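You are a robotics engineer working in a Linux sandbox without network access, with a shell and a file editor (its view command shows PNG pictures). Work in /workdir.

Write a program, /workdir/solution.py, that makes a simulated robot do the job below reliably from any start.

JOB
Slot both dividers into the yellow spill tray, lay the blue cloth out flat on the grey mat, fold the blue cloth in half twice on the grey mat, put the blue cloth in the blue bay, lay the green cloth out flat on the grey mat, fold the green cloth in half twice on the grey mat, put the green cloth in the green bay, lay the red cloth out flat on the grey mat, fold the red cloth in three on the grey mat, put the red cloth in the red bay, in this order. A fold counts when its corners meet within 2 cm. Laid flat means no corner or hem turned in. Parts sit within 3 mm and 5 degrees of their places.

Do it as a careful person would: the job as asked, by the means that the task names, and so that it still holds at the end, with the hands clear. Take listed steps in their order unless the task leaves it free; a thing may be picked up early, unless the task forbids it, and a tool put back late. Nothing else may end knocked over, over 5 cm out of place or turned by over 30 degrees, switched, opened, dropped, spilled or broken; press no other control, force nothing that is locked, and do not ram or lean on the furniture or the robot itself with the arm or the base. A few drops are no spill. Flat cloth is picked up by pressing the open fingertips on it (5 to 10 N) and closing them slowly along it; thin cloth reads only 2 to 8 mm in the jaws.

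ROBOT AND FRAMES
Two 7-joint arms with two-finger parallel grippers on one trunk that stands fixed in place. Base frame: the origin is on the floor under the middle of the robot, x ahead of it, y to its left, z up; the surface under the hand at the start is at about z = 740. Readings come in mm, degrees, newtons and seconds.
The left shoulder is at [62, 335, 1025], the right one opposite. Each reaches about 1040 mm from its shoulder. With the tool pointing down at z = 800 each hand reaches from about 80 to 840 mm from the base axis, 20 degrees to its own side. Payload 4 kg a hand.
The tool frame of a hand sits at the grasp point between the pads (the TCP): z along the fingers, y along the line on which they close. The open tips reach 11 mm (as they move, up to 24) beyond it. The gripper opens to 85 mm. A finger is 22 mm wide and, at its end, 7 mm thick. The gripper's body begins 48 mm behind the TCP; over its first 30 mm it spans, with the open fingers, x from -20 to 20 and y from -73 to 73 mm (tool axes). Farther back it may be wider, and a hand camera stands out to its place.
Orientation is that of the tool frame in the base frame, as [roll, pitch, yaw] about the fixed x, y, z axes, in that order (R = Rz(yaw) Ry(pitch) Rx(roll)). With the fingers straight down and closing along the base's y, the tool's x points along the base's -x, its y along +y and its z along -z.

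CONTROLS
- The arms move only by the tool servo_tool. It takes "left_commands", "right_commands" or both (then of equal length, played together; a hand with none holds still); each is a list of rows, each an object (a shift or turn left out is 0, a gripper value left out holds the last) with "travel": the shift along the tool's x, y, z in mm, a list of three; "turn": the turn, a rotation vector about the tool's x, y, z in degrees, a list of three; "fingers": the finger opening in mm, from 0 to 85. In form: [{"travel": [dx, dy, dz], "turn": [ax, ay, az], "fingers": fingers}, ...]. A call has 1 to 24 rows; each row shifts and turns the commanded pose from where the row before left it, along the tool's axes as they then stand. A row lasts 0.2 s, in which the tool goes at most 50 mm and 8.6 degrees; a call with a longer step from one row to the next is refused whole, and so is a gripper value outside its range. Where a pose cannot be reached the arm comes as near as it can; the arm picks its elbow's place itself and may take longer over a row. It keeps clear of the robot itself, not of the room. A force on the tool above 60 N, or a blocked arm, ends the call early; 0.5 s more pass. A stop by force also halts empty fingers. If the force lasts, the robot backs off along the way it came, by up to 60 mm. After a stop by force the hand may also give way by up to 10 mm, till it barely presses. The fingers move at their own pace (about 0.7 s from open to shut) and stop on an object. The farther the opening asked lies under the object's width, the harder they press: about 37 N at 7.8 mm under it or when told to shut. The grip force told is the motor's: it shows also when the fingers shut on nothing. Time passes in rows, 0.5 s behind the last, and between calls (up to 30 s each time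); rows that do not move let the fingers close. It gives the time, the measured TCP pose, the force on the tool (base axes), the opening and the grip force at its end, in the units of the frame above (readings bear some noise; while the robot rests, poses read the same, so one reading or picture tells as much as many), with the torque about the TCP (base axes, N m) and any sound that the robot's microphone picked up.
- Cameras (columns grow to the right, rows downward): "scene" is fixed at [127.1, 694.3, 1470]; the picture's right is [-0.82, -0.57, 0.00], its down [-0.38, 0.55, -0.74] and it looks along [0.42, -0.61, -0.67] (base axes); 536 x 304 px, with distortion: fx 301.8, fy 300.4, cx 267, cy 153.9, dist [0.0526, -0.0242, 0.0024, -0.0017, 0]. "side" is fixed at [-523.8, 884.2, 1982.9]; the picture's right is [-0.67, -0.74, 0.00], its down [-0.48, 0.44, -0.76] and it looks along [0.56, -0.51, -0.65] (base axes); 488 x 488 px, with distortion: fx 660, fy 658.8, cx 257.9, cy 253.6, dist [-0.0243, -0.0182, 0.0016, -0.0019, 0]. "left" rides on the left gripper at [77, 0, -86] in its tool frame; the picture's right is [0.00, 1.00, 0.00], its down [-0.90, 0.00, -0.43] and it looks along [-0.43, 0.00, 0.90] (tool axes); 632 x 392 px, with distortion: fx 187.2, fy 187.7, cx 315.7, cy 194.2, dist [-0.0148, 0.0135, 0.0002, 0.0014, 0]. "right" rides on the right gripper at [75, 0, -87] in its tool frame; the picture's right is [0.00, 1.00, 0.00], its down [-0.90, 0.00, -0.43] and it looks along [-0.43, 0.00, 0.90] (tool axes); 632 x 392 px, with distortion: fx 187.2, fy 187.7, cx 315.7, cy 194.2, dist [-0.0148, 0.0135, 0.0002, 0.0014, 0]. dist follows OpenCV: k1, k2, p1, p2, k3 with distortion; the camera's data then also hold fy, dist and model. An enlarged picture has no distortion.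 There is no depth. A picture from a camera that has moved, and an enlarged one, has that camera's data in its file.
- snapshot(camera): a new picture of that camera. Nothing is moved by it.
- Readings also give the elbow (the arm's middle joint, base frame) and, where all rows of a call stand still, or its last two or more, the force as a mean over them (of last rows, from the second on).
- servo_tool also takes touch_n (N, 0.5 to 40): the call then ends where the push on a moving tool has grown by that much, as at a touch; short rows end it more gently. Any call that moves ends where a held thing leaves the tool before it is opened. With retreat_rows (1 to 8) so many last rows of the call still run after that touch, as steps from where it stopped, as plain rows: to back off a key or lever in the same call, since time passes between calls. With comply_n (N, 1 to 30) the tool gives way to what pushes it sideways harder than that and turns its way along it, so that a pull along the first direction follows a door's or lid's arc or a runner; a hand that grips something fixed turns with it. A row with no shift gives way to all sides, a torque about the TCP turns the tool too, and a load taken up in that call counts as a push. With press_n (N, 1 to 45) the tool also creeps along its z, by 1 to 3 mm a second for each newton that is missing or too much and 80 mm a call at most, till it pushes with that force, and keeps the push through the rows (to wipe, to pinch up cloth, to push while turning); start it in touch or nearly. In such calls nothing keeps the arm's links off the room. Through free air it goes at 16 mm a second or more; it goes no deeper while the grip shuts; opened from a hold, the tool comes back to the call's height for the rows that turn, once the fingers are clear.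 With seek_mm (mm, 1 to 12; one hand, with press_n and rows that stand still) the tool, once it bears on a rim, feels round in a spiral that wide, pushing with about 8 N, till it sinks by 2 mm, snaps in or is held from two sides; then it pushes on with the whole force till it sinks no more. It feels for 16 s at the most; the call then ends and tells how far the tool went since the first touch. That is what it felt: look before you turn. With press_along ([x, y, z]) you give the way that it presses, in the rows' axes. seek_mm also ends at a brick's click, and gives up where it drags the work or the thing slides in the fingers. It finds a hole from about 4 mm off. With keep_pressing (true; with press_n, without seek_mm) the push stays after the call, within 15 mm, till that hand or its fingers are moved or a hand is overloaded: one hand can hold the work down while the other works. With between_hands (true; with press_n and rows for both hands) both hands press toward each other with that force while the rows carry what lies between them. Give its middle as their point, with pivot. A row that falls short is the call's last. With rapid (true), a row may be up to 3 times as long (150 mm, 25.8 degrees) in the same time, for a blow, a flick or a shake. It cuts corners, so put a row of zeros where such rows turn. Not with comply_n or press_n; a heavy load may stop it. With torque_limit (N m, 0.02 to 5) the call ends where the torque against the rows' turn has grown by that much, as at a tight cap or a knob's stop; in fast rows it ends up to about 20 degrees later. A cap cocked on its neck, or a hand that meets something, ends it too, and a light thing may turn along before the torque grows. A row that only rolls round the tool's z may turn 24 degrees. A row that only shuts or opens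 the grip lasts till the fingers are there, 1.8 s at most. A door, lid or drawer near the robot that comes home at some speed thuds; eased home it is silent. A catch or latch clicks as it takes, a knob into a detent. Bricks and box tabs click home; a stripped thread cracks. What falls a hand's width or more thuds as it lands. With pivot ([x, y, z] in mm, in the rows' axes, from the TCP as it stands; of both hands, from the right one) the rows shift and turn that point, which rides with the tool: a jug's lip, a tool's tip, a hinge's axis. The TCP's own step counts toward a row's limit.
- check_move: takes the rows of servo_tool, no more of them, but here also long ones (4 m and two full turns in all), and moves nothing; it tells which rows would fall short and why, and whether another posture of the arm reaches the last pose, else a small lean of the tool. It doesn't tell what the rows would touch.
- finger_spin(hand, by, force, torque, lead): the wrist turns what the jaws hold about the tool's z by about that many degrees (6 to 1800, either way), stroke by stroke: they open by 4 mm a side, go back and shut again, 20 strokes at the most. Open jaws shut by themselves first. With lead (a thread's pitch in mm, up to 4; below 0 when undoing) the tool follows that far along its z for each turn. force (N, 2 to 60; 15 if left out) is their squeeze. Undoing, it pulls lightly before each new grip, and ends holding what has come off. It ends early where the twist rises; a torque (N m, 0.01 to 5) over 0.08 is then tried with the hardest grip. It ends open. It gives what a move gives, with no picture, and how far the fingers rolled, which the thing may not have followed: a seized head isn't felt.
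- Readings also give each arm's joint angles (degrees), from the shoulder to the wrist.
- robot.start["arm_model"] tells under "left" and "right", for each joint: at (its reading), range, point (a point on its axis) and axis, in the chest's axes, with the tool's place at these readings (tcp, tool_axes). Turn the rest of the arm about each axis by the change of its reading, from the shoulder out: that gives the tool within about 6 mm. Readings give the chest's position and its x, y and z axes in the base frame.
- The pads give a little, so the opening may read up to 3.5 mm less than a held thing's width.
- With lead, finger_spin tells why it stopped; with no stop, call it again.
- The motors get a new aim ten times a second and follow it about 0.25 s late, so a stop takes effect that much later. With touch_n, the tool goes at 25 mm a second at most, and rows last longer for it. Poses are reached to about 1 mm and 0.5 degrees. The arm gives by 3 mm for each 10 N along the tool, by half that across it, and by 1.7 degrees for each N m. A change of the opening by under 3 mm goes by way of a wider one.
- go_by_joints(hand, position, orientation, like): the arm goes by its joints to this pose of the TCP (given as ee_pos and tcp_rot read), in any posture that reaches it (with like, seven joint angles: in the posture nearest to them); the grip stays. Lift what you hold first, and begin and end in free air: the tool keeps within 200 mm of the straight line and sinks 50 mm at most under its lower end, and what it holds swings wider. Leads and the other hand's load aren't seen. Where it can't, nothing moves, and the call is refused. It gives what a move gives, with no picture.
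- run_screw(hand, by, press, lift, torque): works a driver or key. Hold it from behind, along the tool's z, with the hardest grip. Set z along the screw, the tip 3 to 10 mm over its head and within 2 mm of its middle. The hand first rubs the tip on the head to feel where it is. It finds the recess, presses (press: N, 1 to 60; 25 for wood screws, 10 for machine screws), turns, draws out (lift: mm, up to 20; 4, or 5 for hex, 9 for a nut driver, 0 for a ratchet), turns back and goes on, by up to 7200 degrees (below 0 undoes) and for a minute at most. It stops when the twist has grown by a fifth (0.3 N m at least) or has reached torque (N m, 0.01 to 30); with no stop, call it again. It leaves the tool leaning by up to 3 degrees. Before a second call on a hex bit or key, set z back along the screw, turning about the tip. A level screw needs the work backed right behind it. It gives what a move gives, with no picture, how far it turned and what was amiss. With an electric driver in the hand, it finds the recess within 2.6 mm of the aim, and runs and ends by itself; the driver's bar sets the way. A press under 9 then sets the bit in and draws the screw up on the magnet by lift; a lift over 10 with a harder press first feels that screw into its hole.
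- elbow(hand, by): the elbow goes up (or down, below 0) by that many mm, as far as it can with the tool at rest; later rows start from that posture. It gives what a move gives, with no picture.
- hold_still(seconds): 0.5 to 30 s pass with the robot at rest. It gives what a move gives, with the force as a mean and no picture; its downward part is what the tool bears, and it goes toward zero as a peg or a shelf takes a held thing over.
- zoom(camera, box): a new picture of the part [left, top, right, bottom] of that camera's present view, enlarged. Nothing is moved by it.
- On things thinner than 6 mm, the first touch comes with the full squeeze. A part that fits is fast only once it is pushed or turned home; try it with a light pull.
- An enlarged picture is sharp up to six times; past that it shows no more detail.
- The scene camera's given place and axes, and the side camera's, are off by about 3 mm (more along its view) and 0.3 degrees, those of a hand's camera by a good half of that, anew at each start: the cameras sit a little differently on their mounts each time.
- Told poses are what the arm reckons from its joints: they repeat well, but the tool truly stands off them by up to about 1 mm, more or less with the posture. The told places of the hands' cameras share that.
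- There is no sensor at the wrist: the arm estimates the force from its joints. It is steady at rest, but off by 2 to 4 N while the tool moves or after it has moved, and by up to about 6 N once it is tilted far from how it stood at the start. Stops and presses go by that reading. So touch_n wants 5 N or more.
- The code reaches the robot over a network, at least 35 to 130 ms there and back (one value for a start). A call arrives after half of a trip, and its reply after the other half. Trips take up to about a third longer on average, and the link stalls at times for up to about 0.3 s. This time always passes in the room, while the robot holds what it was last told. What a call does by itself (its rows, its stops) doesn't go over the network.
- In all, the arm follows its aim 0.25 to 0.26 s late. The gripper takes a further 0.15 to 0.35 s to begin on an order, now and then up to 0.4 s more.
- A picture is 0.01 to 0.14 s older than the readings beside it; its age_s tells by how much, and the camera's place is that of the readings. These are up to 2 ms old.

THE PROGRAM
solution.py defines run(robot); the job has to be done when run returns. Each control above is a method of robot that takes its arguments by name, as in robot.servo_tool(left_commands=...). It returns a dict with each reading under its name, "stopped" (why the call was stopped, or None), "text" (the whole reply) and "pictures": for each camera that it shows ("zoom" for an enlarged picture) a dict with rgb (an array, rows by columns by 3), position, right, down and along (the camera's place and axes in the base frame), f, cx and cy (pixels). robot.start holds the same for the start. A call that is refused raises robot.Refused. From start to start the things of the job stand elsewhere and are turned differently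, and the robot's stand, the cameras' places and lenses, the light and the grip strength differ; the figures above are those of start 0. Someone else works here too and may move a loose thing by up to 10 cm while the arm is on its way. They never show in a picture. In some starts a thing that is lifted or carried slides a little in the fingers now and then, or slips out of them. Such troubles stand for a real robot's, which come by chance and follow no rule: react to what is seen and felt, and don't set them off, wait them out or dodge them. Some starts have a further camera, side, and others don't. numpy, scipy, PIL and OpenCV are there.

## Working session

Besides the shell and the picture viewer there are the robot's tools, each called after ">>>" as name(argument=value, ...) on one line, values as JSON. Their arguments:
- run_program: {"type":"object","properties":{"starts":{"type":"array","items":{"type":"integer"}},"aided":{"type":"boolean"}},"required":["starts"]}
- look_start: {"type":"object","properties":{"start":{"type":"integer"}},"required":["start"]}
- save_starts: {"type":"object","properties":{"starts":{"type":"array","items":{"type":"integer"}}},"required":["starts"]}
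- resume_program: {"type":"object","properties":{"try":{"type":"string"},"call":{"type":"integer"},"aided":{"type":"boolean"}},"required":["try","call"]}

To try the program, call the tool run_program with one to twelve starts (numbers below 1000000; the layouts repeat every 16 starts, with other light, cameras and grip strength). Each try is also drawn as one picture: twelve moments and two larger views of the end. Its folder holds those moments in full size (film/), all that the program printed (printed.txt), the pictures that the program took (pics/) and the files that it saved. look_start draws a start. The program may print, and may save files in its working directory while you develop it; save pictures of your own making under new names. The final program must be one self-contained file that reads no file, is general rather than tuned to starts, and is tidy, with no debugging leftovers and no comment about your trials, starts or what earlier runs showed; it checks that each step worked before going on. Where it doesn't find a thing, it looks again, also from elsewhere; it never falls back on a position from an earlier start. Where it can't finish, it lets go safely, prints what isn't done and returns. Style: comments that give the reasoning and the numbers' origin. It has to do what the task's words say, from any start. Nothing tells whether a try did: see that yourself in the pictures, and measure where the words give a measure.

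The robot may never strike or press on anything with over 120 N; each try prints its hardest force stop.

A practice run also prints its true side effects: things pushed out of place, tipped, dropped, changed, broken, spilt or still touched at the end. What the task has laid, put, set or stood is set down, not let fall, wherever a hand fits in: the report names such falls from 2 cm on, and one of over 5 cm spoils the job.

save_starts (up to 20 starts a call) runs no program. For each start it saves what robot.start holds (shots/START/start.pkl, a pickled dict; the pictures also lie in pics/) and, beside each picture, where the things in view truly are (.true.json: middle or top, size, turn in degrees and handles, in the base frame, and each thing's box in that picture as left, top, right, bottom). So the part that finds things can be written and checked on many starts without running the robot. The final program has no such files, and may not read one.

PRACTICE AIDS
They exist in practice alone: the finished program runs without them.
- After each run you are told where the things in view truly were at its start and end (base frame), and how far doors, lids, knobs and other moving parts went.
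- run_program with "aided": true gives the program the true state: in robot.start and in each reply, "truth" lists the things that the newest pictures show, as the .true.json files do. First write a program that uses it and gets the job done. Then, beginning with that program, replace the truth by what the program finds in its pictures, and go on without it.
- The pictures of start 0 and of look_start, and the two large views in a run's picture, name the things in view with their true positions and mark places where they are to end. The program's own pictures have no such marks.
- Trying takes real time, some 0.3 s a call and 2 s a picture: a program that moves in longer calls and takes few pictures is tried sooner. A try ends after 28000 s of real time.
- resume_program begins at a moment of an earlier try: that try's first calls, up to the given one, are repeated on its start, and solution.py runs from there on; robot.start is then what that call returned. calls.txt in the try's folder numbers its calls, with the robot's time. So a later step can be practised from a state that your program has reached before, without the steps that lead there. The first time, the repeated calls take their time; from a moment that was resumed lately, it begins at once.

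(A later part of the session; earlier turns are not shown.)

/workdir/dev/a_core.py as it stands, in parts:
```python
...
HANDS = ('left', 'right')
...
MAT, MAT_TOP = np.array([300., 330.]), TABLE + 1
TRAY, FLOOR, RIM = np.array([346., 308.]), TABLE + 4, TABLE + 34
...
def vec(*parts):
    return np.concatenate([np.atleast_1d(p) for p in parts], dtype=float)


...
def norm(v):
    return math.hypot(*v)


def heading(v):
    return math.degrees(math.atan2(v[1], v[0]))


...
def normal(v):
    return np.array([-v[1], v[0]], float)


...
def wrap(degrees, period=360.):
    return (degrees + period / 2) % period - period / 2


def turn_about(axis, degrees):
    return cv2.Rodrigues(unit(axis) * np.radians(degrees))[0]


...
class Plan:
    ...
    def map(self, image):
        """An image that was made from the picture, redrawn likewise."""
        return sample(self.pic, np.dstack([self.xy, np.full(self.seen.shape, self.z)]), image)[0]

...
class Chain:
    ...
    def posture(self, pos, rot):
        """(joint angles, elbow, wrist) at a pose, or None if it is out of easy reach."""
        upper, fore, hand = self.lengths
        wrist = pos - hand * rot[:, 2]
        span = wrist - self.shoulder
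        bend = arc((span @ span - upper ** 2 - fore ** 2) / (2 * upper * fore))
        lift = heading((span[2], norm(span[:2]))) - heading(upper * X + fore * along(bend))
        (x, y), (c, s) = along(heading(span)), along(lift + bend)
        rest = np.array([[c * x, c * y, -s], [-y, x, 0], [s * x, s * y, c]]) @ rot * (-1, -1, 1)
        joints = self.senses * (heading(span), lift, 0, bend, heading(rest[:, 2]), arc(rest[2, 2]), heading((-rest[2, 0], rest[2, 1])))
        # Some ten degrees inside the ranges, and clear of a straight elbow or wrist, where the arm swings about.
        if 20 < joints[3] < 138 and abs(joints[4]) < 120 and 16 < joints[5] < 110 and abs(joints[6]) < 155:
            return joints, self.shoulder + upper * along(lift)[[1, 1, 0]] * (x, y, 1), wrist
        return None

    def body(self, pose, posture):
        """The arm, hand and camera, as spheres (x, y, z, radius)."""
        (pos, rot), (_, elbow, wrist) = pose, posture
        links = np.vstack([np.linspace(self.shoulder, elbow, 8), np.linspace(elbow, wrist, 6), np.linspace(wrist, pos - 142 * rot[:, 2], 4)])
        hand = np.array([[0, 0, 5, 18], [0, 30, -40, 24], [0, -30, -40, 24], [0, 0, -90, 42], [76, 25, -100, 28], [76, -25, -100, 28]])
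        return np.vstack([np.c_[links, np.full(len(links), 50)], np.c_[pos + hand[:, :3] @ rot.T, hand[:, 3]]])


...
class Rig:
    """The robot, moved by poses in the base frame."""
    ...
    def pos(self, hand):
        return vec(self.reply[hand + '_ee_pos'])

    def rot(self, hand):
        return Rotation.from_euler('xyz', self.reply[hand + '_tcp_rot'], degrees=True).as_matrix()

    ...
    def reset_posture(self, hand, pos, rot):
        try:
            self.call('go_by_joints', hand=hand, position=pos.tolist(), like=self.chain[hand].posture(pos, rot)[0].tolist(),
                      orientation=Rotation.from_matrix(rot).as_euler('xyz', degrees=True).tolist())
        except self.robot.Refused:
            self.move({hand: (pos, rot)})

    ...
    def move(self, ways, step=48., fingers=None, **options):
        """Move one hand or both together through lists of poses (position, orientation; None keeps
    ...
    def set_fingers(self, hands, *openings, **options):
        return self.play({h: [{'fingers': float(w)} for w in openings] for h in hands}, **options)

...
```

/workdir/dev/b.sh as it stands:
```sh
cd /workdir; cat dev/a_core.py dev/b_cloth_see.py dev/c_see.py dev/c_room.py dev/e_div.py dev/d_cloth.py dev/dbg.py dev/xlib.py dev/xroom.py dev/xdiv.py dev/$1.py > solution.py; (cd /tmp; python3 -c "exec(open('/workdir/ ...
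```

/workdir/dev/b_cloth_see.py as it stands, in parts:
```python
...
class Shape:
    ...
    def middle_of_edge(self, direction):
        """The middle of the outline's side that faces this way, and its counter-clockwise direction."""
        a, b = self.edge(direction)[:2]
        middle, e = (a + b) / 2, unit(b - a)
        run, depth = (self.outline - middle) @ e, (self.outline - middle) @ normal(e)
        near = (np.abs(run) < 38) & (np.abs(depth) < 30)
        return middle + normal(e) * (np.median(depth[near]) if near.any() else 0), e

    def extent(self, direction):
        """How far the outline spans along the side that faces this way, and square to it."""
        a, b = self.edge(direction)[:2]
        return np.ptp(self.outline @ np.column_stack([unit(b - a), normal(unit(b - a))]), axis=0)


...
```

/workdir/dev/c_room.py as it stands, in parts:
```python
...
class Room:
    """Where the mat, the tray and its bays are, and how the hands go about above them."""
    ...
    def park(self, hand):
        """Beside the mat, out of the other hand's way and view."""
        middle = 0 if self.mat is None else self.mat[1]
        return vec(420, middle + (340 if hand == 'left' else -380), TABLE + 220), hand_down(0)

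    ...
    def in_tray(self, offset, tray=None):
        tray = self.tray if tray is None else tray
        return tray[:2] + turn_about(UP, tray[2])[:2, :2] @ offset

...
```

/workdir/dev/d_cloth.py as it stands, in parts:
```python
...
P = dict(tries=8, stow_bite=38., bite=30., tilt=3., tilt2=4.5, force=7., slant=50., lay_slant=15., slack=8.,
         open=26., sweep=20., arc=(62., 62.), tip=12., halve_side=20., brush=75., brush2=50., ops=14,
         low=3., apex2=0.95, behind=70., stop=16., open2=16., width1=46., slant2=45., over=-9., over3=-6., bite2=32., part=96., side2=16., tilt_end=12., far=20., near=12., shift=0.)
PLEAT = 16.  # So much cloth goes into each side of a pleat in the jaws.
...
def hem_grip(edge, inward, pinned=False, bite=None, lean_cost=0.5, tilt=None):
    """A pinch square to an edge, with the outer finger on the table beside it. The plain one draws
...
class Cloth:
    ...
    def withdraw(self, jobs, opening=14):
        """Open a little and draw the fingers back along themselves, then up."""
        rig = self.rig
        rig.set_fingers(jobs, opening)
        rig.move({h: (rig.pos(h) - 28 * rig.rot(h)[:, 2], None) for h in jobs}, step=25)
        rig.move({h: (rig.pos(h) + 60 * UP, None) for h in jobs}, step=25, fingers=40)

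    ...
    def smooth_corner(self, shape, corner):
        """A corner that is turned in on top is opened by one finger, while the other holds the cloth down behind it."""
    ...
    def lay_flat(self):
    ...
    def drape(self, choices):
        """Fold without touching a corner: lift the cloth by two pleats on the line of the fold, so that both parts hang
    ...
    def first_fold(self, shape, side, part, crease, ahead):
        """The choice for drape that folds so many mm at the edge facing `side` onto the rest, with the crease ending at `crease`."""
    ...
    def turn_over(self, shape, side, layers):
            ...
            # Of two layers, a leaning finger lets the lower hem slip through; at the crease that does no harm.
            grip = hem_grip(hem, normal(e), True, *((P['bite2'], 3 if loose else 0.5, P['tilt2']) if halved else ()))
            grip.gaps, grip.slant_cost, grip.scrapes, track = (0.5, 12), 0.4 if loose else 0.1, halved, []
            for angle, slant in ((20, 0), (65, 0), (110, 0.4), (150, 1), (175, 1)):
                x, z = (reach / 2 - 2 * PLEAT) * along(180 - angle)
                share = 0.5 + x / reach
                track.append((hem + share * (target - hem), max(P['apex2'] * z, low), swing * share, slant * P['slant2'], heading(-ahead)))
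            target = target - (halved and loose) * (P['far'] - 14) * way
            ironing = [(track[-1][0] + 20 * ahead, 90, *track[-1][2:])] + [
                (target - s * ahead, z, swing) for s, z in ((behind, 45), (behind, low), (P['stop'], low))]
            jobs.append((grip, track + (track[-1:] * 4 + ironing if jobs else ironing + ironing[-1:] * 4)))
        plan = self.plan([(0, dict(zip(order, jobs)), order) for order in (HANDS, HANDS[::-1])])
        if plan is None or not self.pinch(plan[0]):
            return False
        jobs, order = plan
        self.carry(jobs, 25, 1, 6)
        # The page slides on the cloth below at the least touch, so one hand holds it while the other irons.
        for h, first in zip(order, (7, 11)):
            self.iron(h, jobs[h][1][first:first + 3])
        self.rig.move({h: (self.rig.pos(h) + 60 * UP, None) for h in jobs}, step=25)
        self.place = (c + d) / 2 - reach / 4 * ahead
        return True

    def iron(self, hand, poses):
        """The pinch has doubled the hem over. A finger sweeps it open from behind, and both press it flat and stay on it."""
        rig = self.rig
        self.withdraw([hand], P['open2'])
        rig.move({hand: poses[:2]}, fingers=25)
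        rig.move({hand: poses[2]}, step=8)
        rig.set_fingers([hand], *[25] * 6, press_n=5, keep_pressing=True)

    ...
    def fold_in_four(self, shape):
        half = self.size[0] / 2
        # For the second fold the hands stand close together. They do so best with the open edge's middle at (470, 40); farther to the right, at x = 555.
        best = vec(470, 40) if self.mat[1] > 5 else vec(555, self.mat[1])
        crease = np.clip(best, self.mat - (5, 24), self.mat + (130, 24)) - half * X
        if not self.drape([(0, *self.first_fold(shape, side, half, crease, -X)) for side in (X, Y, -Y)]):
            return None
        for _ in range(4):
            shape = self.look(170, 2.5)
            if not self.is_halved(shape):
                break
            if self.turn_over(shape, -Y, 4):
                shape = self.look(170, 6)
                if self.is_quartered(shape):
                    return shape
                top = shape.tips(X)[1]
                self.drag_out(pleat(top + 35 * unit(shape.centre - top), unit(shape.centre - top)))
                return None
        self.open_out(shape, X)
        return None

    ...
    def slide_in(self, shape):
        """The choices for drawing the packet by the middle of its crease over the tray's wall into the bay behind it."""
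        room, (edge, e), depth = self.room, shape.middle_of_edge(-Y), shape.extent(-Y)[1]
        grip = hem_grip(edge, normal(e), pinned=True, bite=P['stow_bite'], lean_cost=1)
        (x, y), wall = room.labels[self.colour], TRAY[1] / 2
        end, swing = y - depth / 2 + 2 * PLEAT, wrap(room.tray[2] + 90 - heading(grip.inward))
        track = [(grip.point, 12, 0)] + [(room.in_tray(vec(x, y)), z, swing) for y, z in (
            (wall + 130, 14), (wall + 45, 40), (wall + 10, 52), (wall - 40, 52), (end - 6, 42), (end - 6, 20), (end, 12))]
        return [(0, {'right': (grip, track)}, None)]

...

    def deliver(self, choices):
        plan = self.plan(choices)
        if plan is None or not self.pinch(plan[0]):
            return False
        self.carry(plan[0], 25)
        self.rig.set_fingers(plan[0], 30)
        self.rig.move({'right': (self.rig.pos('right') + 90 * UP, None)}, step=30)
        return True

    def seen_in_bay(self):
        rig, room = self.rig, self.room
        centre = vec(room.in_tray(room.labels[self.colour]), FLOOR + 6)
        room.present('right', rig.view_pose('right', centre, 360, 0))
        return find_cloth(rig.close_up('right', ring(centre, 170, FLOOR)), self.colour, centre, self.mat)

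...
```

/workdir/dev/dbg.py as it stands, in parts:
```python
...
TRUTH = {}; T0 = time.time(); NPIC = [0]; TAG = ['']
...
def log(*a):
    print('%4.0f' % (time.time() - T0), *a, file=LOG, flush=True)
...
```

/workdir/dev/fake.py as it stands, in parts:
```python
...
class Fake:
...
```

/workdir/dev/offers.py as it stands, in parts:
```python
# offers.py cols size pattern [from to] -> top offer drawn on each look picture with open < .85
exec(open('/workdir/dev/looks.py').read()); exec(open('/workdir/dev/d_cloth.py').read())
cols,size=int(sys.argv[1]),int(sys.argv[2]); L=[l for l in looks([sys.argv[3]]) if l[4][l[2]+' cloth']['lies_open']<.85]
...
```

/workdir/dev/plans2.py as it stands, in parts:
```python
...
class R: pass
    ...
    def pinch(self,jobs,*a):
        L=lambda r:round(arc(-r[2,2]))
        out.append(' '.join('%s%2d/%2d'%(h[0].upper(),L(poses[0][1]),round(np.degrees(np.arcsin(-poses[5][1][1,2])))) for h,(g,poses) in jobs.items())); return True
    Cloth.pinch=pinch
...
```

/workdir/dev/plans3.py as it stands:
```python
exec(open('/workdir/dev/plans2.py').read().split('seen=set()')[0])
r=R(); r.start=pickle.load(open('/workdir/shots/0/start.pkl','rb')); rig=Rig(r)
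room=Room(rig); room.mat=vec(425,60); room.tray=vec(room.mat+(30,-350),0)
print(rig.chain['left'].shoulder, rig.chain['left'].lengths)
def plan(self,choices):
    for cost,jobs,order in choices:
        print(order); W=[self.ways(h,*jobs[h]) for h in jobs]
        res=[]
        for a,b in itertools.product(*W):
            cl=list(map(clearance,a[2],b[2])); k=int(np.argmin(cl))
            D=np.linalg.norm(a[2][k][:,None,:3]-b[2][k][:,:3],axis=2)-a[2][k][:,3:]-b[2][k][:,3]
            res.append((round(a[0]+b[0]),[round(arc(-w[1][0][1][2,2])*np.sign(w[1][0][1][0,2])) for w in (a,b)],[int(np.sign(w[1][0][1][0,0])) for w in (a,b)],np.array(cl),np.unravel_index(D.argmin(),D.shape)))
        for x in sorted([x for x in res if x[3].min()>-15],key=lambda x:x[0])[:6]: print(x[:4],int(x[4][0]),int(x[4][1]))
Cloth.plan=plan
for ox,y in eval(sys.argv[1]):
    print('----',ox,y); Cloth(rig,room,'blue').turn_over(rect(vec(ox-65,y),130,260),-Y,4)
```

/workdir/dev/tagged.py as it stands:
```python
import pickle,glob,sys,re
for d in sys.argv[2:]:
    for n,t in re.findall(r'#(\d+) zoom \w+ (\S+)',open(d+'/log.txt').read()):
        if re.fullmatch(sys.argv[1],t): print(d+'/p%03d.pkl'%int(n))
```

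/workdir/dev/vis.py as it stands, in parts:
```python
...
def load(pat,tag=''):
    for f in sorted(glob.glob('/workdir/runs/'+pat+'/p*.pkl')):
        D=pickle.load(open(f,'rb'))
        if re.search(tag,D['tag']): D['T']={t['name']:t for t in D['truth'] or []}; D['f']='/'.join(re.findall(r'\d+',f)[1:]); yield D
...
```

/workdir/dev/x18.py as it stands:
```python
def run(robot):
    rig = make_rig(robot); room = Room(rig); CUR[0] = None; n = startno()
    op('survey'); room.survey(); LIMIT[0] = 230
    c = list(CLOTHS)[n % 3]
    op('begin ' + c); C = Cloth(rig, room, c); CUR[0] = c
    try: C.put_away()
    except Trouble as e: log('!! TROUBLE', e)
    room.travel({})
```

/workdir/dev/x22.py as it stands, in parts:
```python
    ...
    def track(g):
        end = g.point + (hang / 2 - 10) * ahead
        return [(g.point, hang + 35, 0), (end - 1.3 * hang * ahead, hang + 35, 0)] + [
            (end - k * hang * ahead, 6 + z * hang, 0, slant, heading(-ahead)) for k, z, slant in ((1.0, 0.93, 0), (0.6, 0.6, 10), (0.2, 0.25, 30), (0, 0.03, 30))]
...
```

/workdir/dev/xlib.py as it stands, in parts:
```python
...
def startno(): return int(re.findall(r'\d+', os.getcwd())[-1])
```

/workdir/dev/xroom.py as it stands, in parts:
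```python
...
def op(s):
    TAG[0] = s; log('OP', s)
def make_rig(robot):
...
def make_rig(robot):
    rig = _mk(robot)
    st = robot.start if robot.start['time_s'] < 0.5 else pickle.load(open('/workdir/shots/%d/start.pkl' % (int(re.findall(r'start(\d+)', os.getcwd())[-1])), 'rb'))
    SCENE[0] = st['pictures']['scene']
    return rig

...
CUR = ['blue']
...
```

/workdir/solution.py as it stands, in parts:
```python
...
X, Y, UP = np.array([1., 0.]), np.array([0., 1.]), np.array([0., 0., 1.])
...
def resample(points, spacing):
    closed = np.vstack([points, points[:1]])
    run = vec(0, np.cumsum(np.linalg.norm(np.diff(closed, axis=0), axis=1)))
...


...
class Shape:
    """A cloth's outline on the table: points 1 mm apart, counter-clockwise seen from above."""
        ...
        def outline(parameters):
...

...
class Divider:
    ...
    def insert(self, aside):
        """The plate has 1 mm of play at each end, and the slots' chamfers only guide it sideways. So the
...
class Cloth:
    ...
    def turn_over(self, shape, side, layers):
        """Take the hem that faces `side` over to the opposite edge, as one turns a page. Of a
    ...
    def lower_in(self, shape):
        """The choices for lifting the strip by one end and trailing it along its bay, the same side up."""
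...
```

```bash
cd /workdir; python3 - <<'E'
p='dev/d_cloth.py'; s=open(p).read()
s=s.replace('''            ironing = [(track[-1][0] + 20 * ahead, 90, *track[-1][2:])] + [''','''            ironing = [(track[-1][0] + 20 * ahead, 52, swing, 15, heading(-ahead))] + [''')
s=s.replace('''        for h, first in zip(order, (7, 11)):
            self.iron(h, jobs[h][1][first:first + 3])''','''        for h, first in zip(order, (6, 10)):
            self.iron(h, jobs[h][1][first:first + 4])''')
s=s.replace('''        self.withdraw([hand], P['open2'])
        rig.move({hand: poses[:2]}, fingers=25)
        rig.move({hand: poses[2]}, step=8)''','''        rig.set_fingers([hand], P['open2'])
        rig.move({hand: (rig.pos(hand) - 28 * rig.rot(hand)[:, 2], None)}, step=25)
        rig.move({hand: poses[:3]}, step=30, fingers=25)
        rig.move({hand: poses[3]}, step=8)''')
open(p,'w').write(s)
E
sed -i 's/min()>-15/min()>-30/; s/\[:6\]/[:5]/; s/for cost,jobs,order in choices:/for cost,jobs,order in choices[1:]:/' dev/plans3.py; python3 dev/plans3.py "[(440,60),(470,40),(540,40),(600,40),(470,-20),(560,-20)]"; grep -n -B3 -A3 "out of reach" runs/046_start3/log.txt | cut -c1-260 | head -30
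```

```text
[  60.  330. 1025.] [421. 314. 310.]
---- 440 60
('right', 'left')
(2, [0, 0], [-1, 1], array([-12., -14., -18., -20.,   9.,   9.,  29.,  59.,  55.,  37.,  12.,   2.,  -5.,  -5.])) 13 12
(12, [24, 0], [-1, 1], array([60., 60., 60., 55., -9., -3., 21., 80., 80., 65., 71., 76., 65., 66.])) 12 2
(16, [32, 0], [-1, 1], array([ 72.,  72.,  72.,  58., -24., -13.,  21.,  82.,  84.,  72.,  80.,  72.,  65.,  74.])) 13 1
(26, [0, -9], [-1, 1], array([21., 20., 16., 14., 32., 31., 48., 67., 64., 49., 29., 32., 22., 27.])) 13 12
(26, [0, -9], [1, 1], array([-24., -24., -24., -24., -23., -23., -11.,  50.,  22.,  -3., -21., -11., -17., -19.])) 22 21
---- 470 40
('right', 'left')
(2, [0, 0], [-1, 1], array([-15., -17., -21., -23.,   7.,  10.,  29.,  59.,  55.,  37.,  12.,   1., -11.,  -9.])) 13 12
(12, [24, 0], [-1, 1], array([60., 60., 60., 60., 10., 18., 42., 80., 80., 65., 71., 81., 76., 66.])) 12 2
(26, [0, -9], [-1, 1], array([19., 17., 12.,  9., 32., 32., 48., 67., 64., 49., 29., 26., 16., 25.])) 13 11
(26, [0, -9], [1, 1], array([-24., -24., -24., -24., -22., -22., -11.,  50.,  22.,  -3., -21., -11., -17., -19.])) 22 21
(36, [24, 9], [-1, 1], array([42., 42., 42., 42., 13., 20., 41., 72., 72., 50., 57., 65., 59., 48.])) 12 2
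---- 540 40
('right', 'left')
(6, [9, 0], [-1, 1], array([17., 15.,  9.,  7., 34., 33., 42., 68., 64., 49., 35., 24., 13., 23.])) 13 11
(6, [9, 0], [1, 1], array([-22., -22., -22., -22., -23., -23.,  -9.,  64.,  35.,   5., -25., -14., -13., -17.])) 23 21
(28, [0, -9], [-1, 1], array([ 7.,  4., -3., -7., 25., 48., 45., 67., 64., 49., 29., 16.,  1., 11.])) 13 11
(28, [0, -9], [1, 1], array([-24., -24., -24., -24., -21., -11., -11.,  50.,  22.,  -3., -21., -11., -17., -19.])) 22 21
(30, [9, 9], [-1, 1], array([-18., -20., -24., -25.,   8.,  10.,  23.,  59.,  55.,  34.,  16.,   0., -14., -11.])) 13 12
---- 600 40
('right', 'left')
(7, [9, 0], [-1, 1], array([ 5.,  2., -5., -8.,  6., 49., 42., 68., 64., 49., 35., 15., -1., 10.])) 13 11
(7, [9, 0], [1, 1], array([-22., -22., -22., -22., -28., -14.,  -9.,  64.,  35.,   5., -25., -14., -13., -17.])) 23 17
(29, [0, -9], [1, 1], array([-24., -24., -24., -24.,  -9.,  -9., -11.,  50.,  22.,  -3., -21., -11., -18., -19.])) 22 21
(31, [9, -9], [-1, 1], array([22., 20., 14.,  8., 25., 64., 50., 76., 72., 63., 51., 24.,  9., 27.])) 13 10
(31, [9, -9], [1, 1], array([ -5.,  -5.,  -5.,  -5., -10.,   7.,   6.,  66.,  39.,  14., -10.,  -0.,   0.,  -0.])) 23 21
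---- 470 -20
('right', 'left')
(24, [0, -9], [1, 1], array([-24., -24., -24., -24., -24., -24., -11.,  50.,  22.,  -3., -21., -11., -17., -19.])) 22 21
(33, [0, -9], [1, -1], array([-24., -24., -24., -30., -24., -24., -12.,  41.,  22.,  -4., -17., -25., -22., -24.])) 22 21
(48, [0, -17], [1, 1], array([-10., -10., -10., -10., -10., -10.,   6.,  53.,  26.,   6.,  -9.,  -2.,  -4.,  -5.])) 22 21
(52, [-9, -17], [1, 1], array([-25., -25., -25., -26., -26., -26., -10.,  39.,  11., -10., -21., -21., -18., -20.])) 22 21
(72, [0, -24], [1, 1], array([ 4.,  4.,  4.,  4.,  4.,  4., 24., 57., 30., 17.,  1.,  6., 10., 10.])) 22 19
---- 560 -20
('right', 'left')
(26, [0, -9], [1, 1], array([-24., -24., -24., -24., -20., -20., -11.,  50.,  22.,  -3., -21., -11., -17., -19.])) 22 21
136- 403    K [[471, 162, 744], [458, 166, 746], [458, 163, 747], [470, 160, 742]]
137- 408 #61 t=139.7  R p=[341.2 155.5 793.1] F=[-1.9 -1.5 -0.4] gap=15.6 q=[ 69  76 -26  40  53 106  99] 
138- 408    K [[471, 162, 744], [458, 166, 746], [458, 163, 747], [470, 160, 742]]
139: 414 #62 t=141.2  R p=[340.9 155.8 828.6] F=[-2.9 -2.  -0.9] gap=39.5 q=[ 70  74 -25  39  53 108 101] !! right hand out of reach, approached as far as the arm can: row 2 (row 2: the arm would meet the other arm; short by 5.0 mm and 0.0 degrees)
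140- 414    K [[471, 162, 744], [458, 166, 746], [458, 163, 747], [470, 160, 742]]
141: 420 #63 t=142.5  R p=[342.1 148.9 827.4] F=[-2.9 -0.7 -1.2] gap=24.9 q=[ 67  70 -27  48  52 102  96] !! right hand out of reach, approached as far as the arm can: row 1 (row 1: the arm would meet the other arm; short by 6.0 mm and 4.0 degrees)
142- 420    K [[471, 162, 744], [458, 166, 746], [459, 163, 747], [470, 160, 742]]
143: 423 #64 t=143.3  R p=[342.1 148.9 827.2] F=[-3.2 -1.5 -1. ] gap=24.9 q=[ 67  70 -27  48  52 102  96] !! right hand out of reach, approached as far as the arm can: row 1 (row 1: the arm would meet the other arm; short by 7.0 mm and 6.0 degrees)
144- 423    K [[471, 162, 744], [458, 166, 746], [459, 163, 747], [470, 160, 742]]
145- 430 #65 t=145.1 {'press_n': 5, 'keep_pressing': True} R p=[345.9 144.8 821.2] F=[-4.1 -0.7  0.6] gap=24.9 q=[ 67  70 -26  50  52 101  95] 
146- 430    K [[471, 162, 744], [458, 166, 746], [459, 163, 747], [470, 160, 742]]
147: 434 #66 t=145.9  L p=[454.7 134.1 788.5] F=[-1.1  0.5  2.3] gap=25.3 q=[ 35  39   8 105  -2  38 -25] R p=[345.7 144.1 832.8] F=[-3.3  0.2  0.5] gap=24.9 q=[ 67  69 -27  50  52 102  96] !! right hand out of reach, approached as far as the arm can: row 1 (r
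148- 434    K [[471, 162, 745], [459, 166, 746], [460, 160, 756], [470, 160, 742]]
149- 441 #67 t=152.5  L p=[ 385.7  101.7 1035.8] F=[ 0.9 -0.6  0.9] gap=25.3 q=[ 13  16 -29  92   8  74 -43] R p=[ 411.  -332.4  951.7] F=[-2.9  1.4  1.9] gap=24.9 q=[  5  11   4 113   3  54  13] 
150- 441    K [[471, 162, 745], [459, 166, 746], [460, 160, 756], [470, 160, 742]]
```

```bash
cd /workdir; cat > /tmp/cal.py <<'E'
exec(open('/workdir/dev/plans2.py').read().split('seen=set()')[0])
r=R(); r.start=pickle.load(open('/workdir/shots/3/start.pkl','rb')); rig=Rig(r)
def fk(h,q):
    m=r.start['arm_model'][h]; P_=np.array(m['point'],float); A=np.array(m['axis'],float); at=np.array(m['at']); pts=np.vstack([P_,m['tcp']])
    for k in range(7):
        Rm=turn_about(A[k],q[k]-at[k]); c=pts[k].copy(); pts[k+1:]=(pts[k+1:]-c)@Rm.T+c; A[k+1:]=A[k+1:]@Rm.T
    return pts+r.start['chest position']
def segd(a,b,c,d):
    u=np.linspace(a,b,40);v=np.linspace(c,d,40);return np.linalg.norm(u[:,None]-v,axis=2).min()
import re
for d in glob.glob('/workdir/runs/04[56]_*'):
    last={}
    r.start=pickle.load(open('/workdir/shots/%d/start.pkl'%(int(d.split('start')[1])%16),'rb')); out=[]
    for l in open(d+'/log.txt'):
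        for h,q in re.findall(r'([LR]) p=.*?q=\[(.*?)\]',l): last[h]=list(map(float,q.split()))
        if len(last)==2 and ' #' in l and 'q=' in l:
            L,Rr=fk('left',last['L']),fk('right',last['R'])
            D={(i,j):segd(L[i],L[min(i+2,7)]*(1 if i<5 else .55)+(0 if i<5 else .45*L[5]),Rr[j],Rr[min(j+2,7)]*(1 if j<5 else .55)+(0 if j<5 else .45*Rr[5])) for i in (1,3,5) for j in (1,3,5)}
            k=min(D,key=D.get)
            if D[k]<125: out.append('%d%s%s'%(D[k],'%d%d'%k,'!' if 'other arm' in l else ''))
    if out: print(d[-11:],' '.join(o[:-2-('!' in o)]+'/'+o[-2-('!' in o):] for o in out))
E
python3 /tmp/cal.py
```

```text
/046_start3 118/13 98/13! 99/13! 99/13! 105/13 100/13!
/046_start2 106/13
/045_start9 101/13
/045_start1 103/13
045_start10 122/33 109/13
/045_start5 107/13
/045_start8 100/13
/045_start3 119/33 117/33 119/13
/046_start0 111/13 93/13! 93/13! 93/13! 95/13 94/13!
/046_start5 102/15 98/13
/046_start8 112/31 113/13 100/15 104/15
045_start15 113/31 115/31 87/31!
046_start11 99/13
046_start10 104/13 109/13 97/13! 89/13! 89/13! 100/13 106/13!
/045_start4 115/13 115/13 100/13
045_start12 115/33 122/33 120/33 116/33
/046_start9 121/13 114/13 94/13! 94/13! 94/13! 103/13 95/13! 88/13! 91/13 84/13! 91/13 102/13 87/13! 91/13 71/13! 76/13 73/13!
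/046_start4 120/13 115/13 115/13 120/13 110/13 111/13 111/13 111/13 91/13 87/13! 87/13! 87/13! 93/13 88/13! 88/13! 104/13 86/13! 86/13 89/13 83/13! 84/13 83/13! 83/13
045_start13 117/31 114/31 105/31! 105/31! 101/31! 87/31!
```

```bash
cd /workdir; sed -i 's/np.full(len(links), 50)/np.full(len(links), 45)/' dev/a_core.py; sed -i 's/poses\[5\]\[1\]\[1,2\]/poses[5][1][1,2]/' dev/plans2.py; python3 dev/plans2.py
```

```text
[425.  60.]
  dy -25 R 5/34 L 9/40 | R24/36 L 5/40 | R24/36 L 5/40 | R24/36 L 5/40 | R 9/34 L 9/40 |               |              
  dy   0 R 5/33 L 9/40 | R 5/34 L 9/40 | R24/36 L 5/40 | R24/36 L 5/40 | R32/33 L 5/40 |               |              
  dy  25 R 5/30 L 9/40 | R 5/27 L 9/40 | R 9/27 L 5/40 | R24/31 L 5/40 | R32/33 L 5/40 |               |              
[475.  10.]
  dy -25               | L32/ 0 R17/27 | L32/ 0 R17/28 | L32/ 1 R17/23 | L32/ 1 R24/13 | L32/22 R17/14 | L32/23 R24/ 5
  dy   0               | R 5/40 L 9/40 | L32/ 1 R17/22 | L32/ 1 R17/22 | R 9/34 L 9/40 | R 9/34 L 9/40 | L32/23 R17/ 5
  dy  25               | R24/36 L 5/40 | R24/36 L 5/40 | R24/36 L 5/40 | R 9/34 L 9/40 | R 9/30 L 9/40 | L32/24 R17/ 4
[475. -40.]
  dy -25               | L32/ 5 R24/27 | L32/ 5 R17/29 | L32/ 5 R24/22 | L32/ 5 R32/13 | L32/ 5 R24/14 | none         
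  dy   0               | L32/ 0 R17/28 | L32/ 0 R17/28 | L32/ 0 R17/23 | L32/ 1 R24/13 | L32/ 1 R24/14 | L32/ 1 R24/ 5
  dy  25               | L32/ 0 R17/27 | L32/ 0 R17/28 | L32/ 1 R17/23 | L32/ 1 R24/13 | L32/22 R17/14 | L32/23 R24/ 5
[375. 110.]
  dy -25 R 5/30 L 9/40 | R 5/27 L 9/40 | R 9/27 L 5/40 |               |               |               |              
  dy   0 R 9/26 L 5/40 | R 9/26 L 5/40 | R 9/27 L 5/40 |               |               |               |              
  dy  25 R 9/23 L 5/40 | R 9/23 L 5/40 | R 9/20 L 5/40 |               |               |               |              
[475.  60.]
  dy -25               | R24/36 L 5/40 | R24/36 L 5/40 | R24/36 L 5/40 | R 9/34 L 9/40 | R 9/30 L 9/40 | L32/24 R17/ 4
  dy   0               | R 5/34 L 9/40 | R24/36 L 5/40 | R24/36 L 5/40 | R32/33 L 5/40 | R32/33 L 5/40 | R32/33 L 5/40
  dy  25               | R 5/27 L 9/40 | R 9/27 L 5/40 | R24/31 L 5/40 | R32/33 L 5/40 | R32/29 L 5/40 | R17/28 L 5/40
[425. 110.]
  dy -25 R 5/30 L 9/40 | R 5/27 L 9/40 | R 9/27 L 5/40 | R24/31 L 5/40 | R32/33 L 5/40 |               |              
  dy   0 R 9/26 L 5/40 | R 9/26 L 5/40 | R 9/27 L 5/40 | R24/28 L 5/40 | R17/27 L 5/40 |               |              
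  dy  25 R 9/23 L 5/40 | R 9/23 L 5/40 | R 9/20 L 5/40 | R17/20 L 5/40 | R17/21 L 5/40 |               |              
[425.  10.]
  dy -25 L32/ 0 R 9/34 | L32/ 0 R17/27 | L32/ 0 R17/28 | L32/ 1 R17/23 | L32/ 1 R24/13 |               |              
  dy   0 R 5/40 L 9/40 | R 5/40 L 9/40 | L32/ 1 R17/22 | L32/ 1 R17/22 | R 9/34 L 9/40 |               |              
  dy  25 R 5/34 L 9/40 | R24/36 L 5/40 | R24/36 L 5/40 | R24/36 L 5/40 | R 9/34 L 9/40 |               |              
[425. -40.]
  dy -25 L32/ 5 R17/33 | L32/ 5 R24/27 | L32/ 5 R17/29 | L32/ 5 R24/22 | L32/ 5 R32/13 |               |              
  dy   0 L32/ 0 R 9/34 | L32/ 0 R17/28 | L32/ 0 R17/28 | L32/ 0 R17/23 | L32/ 1 R24/13 |               |              
  dy  25 L32/ 0 R 9/34 | L32/ 0 R17/27 | L32/ 0 R17/28 | L32/ 1 R17/23 | L32/ 1 R24/13 |               |              
```

```bash
cd /workdir; sed -i 's/abs(joints\[6\]) < 155/abs(joints[6]) < 166/' dev/a_core.py; python3 dev/plans2.py | grep -A3 -E "^\[.* (10|-40)\.\]"; grep -h -o "q=\[[^]]*\]" runs/04[3-6]*/log.txt | tr -d 'q=[]' | awk '{print $7}' | sort -n | sed -n '1,3p;$p'
```

```text
[475.  10.]
  dy -25               | R 5/40 L 9/40 | R 5/40 L17/39 | R 5/40 L17/39 | L32/ 1 R24/13 | L32/22 R17/14 | L32/23 R24/ 5
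  dy   0               | R 5/40 L 9/40 | R 5/34 L17/39 | R 5/34 L17/39 | R 9/34 L 9/40 | R 9/34 L 9/40 | L32/23 R17/ 5
  dy  25               | R24/36 L 5/40 | R24/36 L 5/40 | R24/36 L 5/40 | R 9/34 L 9/40 | R 9/30 L 9/40 | L32/24 R17/ 4
[475. -40.]
  dy -25               | L32/ 5 R24/27 | L32/ 5 R17/29 | L32/ 5 R24/22 | L32/ 5 R32/13 | L32/ 5 R24/14 | none         
  dy   0               | R 5/40 L 9/40 | R 5/40 L17/39 | L32/ 0 R17/23 | L32/ 1 R24/13 | L32/ 1 R24/14 | L32/ 1 R24/ 5
  dy  25               | R 5/40 L 9/40 | R 5/40 L17/39 | R 5/40 L17/39 | L32/ 1 R24/13 | L32/22 R17/14 | L32/23 R24/ 5
--
[425.  10.]
  dy -25 R 9/40 L24/36 | R 5/40 L 9/40 | R 5/40 L17/39 | R 5/40 L17/39 | L32/ 1 R24/13 |               |              
  dy   0 R 5/40 L 9/40 | R 5/40 L 9/40 | R 5/34 L17/39 | R 5/34 L17/39 | R 9/34 L 9/40 |               |              
  dy  25 R 5/34 L 9/40 | R24/36 L 5/40 | R24/36 L 5/40 | R24/36 L 5/40 | R 9/34 L 9/40 |               |              
[425. -40.]
  dy -25 L32/ 5 R17/33 | L32/ 5 R24/27 | L32/ 5 R17/29 | L32/ 5 R24/22 | L32/ 5 R32/13 |               |              
  dy   0 L32/ 0 R 9/34 | R 5/40 L 9/40 | R 5/40 L17/39 | L32/ 0 R17/23 | L32/ 1 R24/13 |               |              
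  dy  25 R 9/40 L24/36 | R 5/40 L 9/40 | R 5/40 L17/39 | R 5/40 L17/39 | L32/ 1 R24/13 |               |              
-150
-150
-148
157
```

```bash
cd /workdir; python3 - <<'E'
p='dev/d_cloth.py'; s=open(p).read()
a=s.index("        # For the second fold the hands stand close together."); b=s.index("        if not self.drape([(0, *self.first_fold(shape, side, half")
s=s[:a]+'''        # For the second fold the hands stand close together. They do so best with the open edge's middle at y = 50, and at
        # x = 470 or, on a mat that lies far enough to the left, up to 530; within that, the packet is to be in line with its bay.
        in_line = self.room.in_tray(self.room.labels[self.colour])[0] + half / 2
        best = vec(np.clip(in_line, 470, 530 if self.mat[1] > 0 else 470), 50)
        crease = np.clip(best, self.mat - (5, 24), self.mat + (130, 24)) - half * X
'''+s[b:]
s=s.replace('''(wall + 130, 14), (wall + 45, 40),''','''(wall + 45, 40),''')
s=s.replace('''    def deliver(self, choices):''','''    def hang_in(self, shape):
        room, (edge, e), depth = self.room, shape.middle_of_edge(-Y), shape.extent(-Y)[1]
        grip = hem_grip(edge, normal(e), pinned=True, bite=P['stow_bite'], lean_cost=1)
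        (x, y), hang, floor = room.labels[self.colour], depth - 2 * PLEAT, FLOOR - MAT_TOP
        end, tail, swing = y - depth / 2 + 2 * PLEAT, y + depth / 2 - 8, wrap(room.tray[2] + 90 - heading(grip.inward))
        track = [(grip.point + 0.2 * hang * grip.inward, 0.6 * hang, 0), (grip.point + 0.5 * hang * grip.inward, hang + 55, 0)] + [
            (room.in_tray(vec(x, y)), z, swing) for y, z in (
            (tail + 10, hang + 55), (tail - 8, floor + hang + 12), (end + 0.55 * hang, floor + 0.85 * hang), (end + 0.15 * hang, floor + 8 + 0.4 * hang), (end - 6, 20), (end, 12))]
        return [(0, {'right': (grip, track)}, None)]

    def deliver(self, choices):''')
open(p,'w').write(s)
E
cat > dev/x27.py <<'E'
def quick_room(rig, reset=True):
    room = Room(rig); room.mat = vec(TRUTH['grey mat']['top'][:2]); room.tray = vec(room.mat + (30, -350), 0)
    room.labels = {'blue': vec(-85, 67), 'green': vec(85, 67), 'red': vec(0, -83)}
    for h in HANDS * reset: rig.reset_posture(h, *room.park(h))
    return room
_carry = Cloth.carry
def carry(s, jobs, step, first=1, last=None):
    if TAG[0] != 'stow': return _carry(s, jobs, step, first, last)
    for k in range(1, len(jobs['right'][1]), 2): _carry(s, jobs, step, k, k + 2)
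Cloth.carry = carry
def run(robot):
    rig = make_rig(robot); room = quick_room(rig); CUR[0] = None; n = startno()
    LIMIT[0] = 110
    P['width1'] = (46., 34.)[n % 2]
    c = 'blue'
    if (n // 4) % 2: room.labels['blue'] = room.labels['green']
    op('begin ' + c); C = Cloth(rig, room, c); CUR[0] = c; C.place = vec(TRUTH[c + ' cloth']['centre'][:2])
    try:
        s = C.fold_in_four(C.lay_flat())
        if s: C.deliver((C.slide_in, C.hang_in)[(n // 2) % 2](s)); C.seen_in_bay()
    except Trouble as e: log('!! TROUBLE', e)
E
python3 - <<'E'
p='/workdir/dev/x27.py'; s=open(p).read()
s=s.replace("def run(robot):","Cloth.open_out = lambda *a: None\n_drag = Cloth.drag_out\nCloth.drag_out = lambda s, g: None if TAG[0] == 'foldC' else _drag(s, g)\ndef run(robot):")
open(p,'w').write(s)
E
bash dev/b.sh x27; timeout 100 python3 dev/fake.py 3 $(python3 dev/tagged.py 'begin|lay|fold|stow' runs/046_start3 | tr '\n' ' ') ; tail -5 /tmp/fake_start1/log.txt | cut -c1-200; grep -E "OP|TROUBLE" /tmp/fake_start1/log.txt
```

```text
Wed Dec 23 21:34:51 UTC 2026
   3 #46 snapshot right lay232
   3 #47 t=0.0  L p=[ 425.5  293.1 1051.4] F=[0. 0. 0.] gap=40.0 q=[ -3  13   0 109   0  58   3] R p=[ 420. -370.  960.] F=[0. 0. 0.] gap=40.0 q=[ -6  13   0 109   0  58   6] !! 
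   3    K [[483, -189, 751], [474, -205, 749], [479, -223, 757], [481, -190, 745]]
   3 #48 zoom left lay232
   3 !! TROUBLE the blue cloth is not to be seen
   0 OP begin blue
   1 OP lay232
   3 !! TROUBLE the blue cloth is not to be seen
```

```bash
cd /workdir; cat > dev/smoke.py <<'E'
# runs the moves on a kinematic stand-in, with made-up outlines
import sys,os; sys.path.insert(0,'/workdir/dev')
from fake import *
os.makedirs('/tmp/fake_start1',exist_ok=True); os.chdir('/tmp/fake_start1')
exec(open('/workdir/solution.py').read())
def rect(c,w,h,yaw=0):
    s=Shape.__new__(Shape); Rm=turn_about(UP,yaw)[:2,:2]
    s.quad=c+np.array([[-w,-h],[w,-h],[w,h],[-w,h]])/2@Rm.T; s.outline=resample(s.quad,1.); s.area=w*h; s.centre=c; return s
for n in (0,3,4,10):
    f=Fake(n,glob.glob('/workdir/runs/046_start3/p0[45]*.pkl')[:1]); rig=make_rig(f); room=quick_room(rig); CUR[0]=None; m=room.mat
    C=Cloth(rig,room,'blue'); s=rect(m,260,260); s.outline=s.outline[np.linalg.norm(s.outline-s.quad[2],axis=1)>14]
    C.smooth_corner(s,s.quad[2]); h=rect(vec(405,np.clip(50,m[1]-24,m[1]+24)),130,260)
    print(m,C.turn_over(h,-Y,4),[C.deliver(getattr(C,k)(rect(h.centre+65*Y,130,130))) for k in ('slide_in','hang_in') if hasattr(C,k)])
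    R=Cloth(rig,room,'red'); print(R.turn_over(rect(m+30*Y,260,206),-Y,3),R.deliver(R.lower_in(rect(m+80*Y,260,103))))
E
python3 dev/smoke.py; grep -A12 smooth /tmp/fake_start1/log.txt | head -14 | cut -c1-140
```

```text
[425.  60.] True [True, True]
True True
[475.  10.] True [True, True]
True True
[375. 110.] True [True, True]
True True
[425.  10.] True [True, True]
True True
   0 OP smooth15
   0 PLAN [('left', 1)] [1]
   0 #3 t=0.0  L p=[555.  144.7 836. ] F=[0. 0. 0.] gap=2 q=[-11  14   0 108   0  58  11] R p=[ 420. -320.  960.] F=[0. 0. 0.] gap=2 q=[  2 
   0 #4 t=0.0  L p=[555.  144.7 767.1] F=[0. 0. 0.] gap=2 q=[-11  14   0 108   0  58  11] !! 
   0 #5 t=0.0 {'press_n': 7.0} L p=[555.  144.7 767.1] F=[0. 0. 0.] gap=2 q=[-11  14   0 108   0  58  11] !! 
   0 #6 t=0.0 {'press_n': 7.0} L p=[555.  162.7 767.1] F=[0. 0. 0.] gap=38.0 q=[-11  14   0 108   0  58  11] !! 
   0 GAPS [38.0]
   0 #7 t=0.0  L p=[555.  162.7 827.1] F=[0. 0. 0.] gap=38.0 q=[-11  14   0 108   0  58  11] !! 
   0 OP foldC
   0 PLAN [('right', 24), ('left', 5)] [24, 5]
   0 #8 t=0.0  L p=[475.  -44.9 846. ] F=[0. 0. 0.] gap=40.0 q=[-11  14   0 108   0  58  11] R p=[342.2 -69.7 846. ] F=[0. 0. 0.] gap=40.0 q
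   0 #9 t=0.0  L p=[450.  -69.9 836. ] F=[0. 0. 0.] gap=40.0 q=[-11  14   0 108   0  58  11] R p=[342.2 -69.7 836. ] F=[0. 0. 0.] gap=40.0 q
   0 #10 t=0.0  L p=[450.  -69.9 766.5] F=[0. 0. 0.] gap=40.0 q=[-11  14   0 108   0  58  11] R p=[342.2 -69.7 768.9] F=[0. 0. 0.] gap=40.0 
--
```

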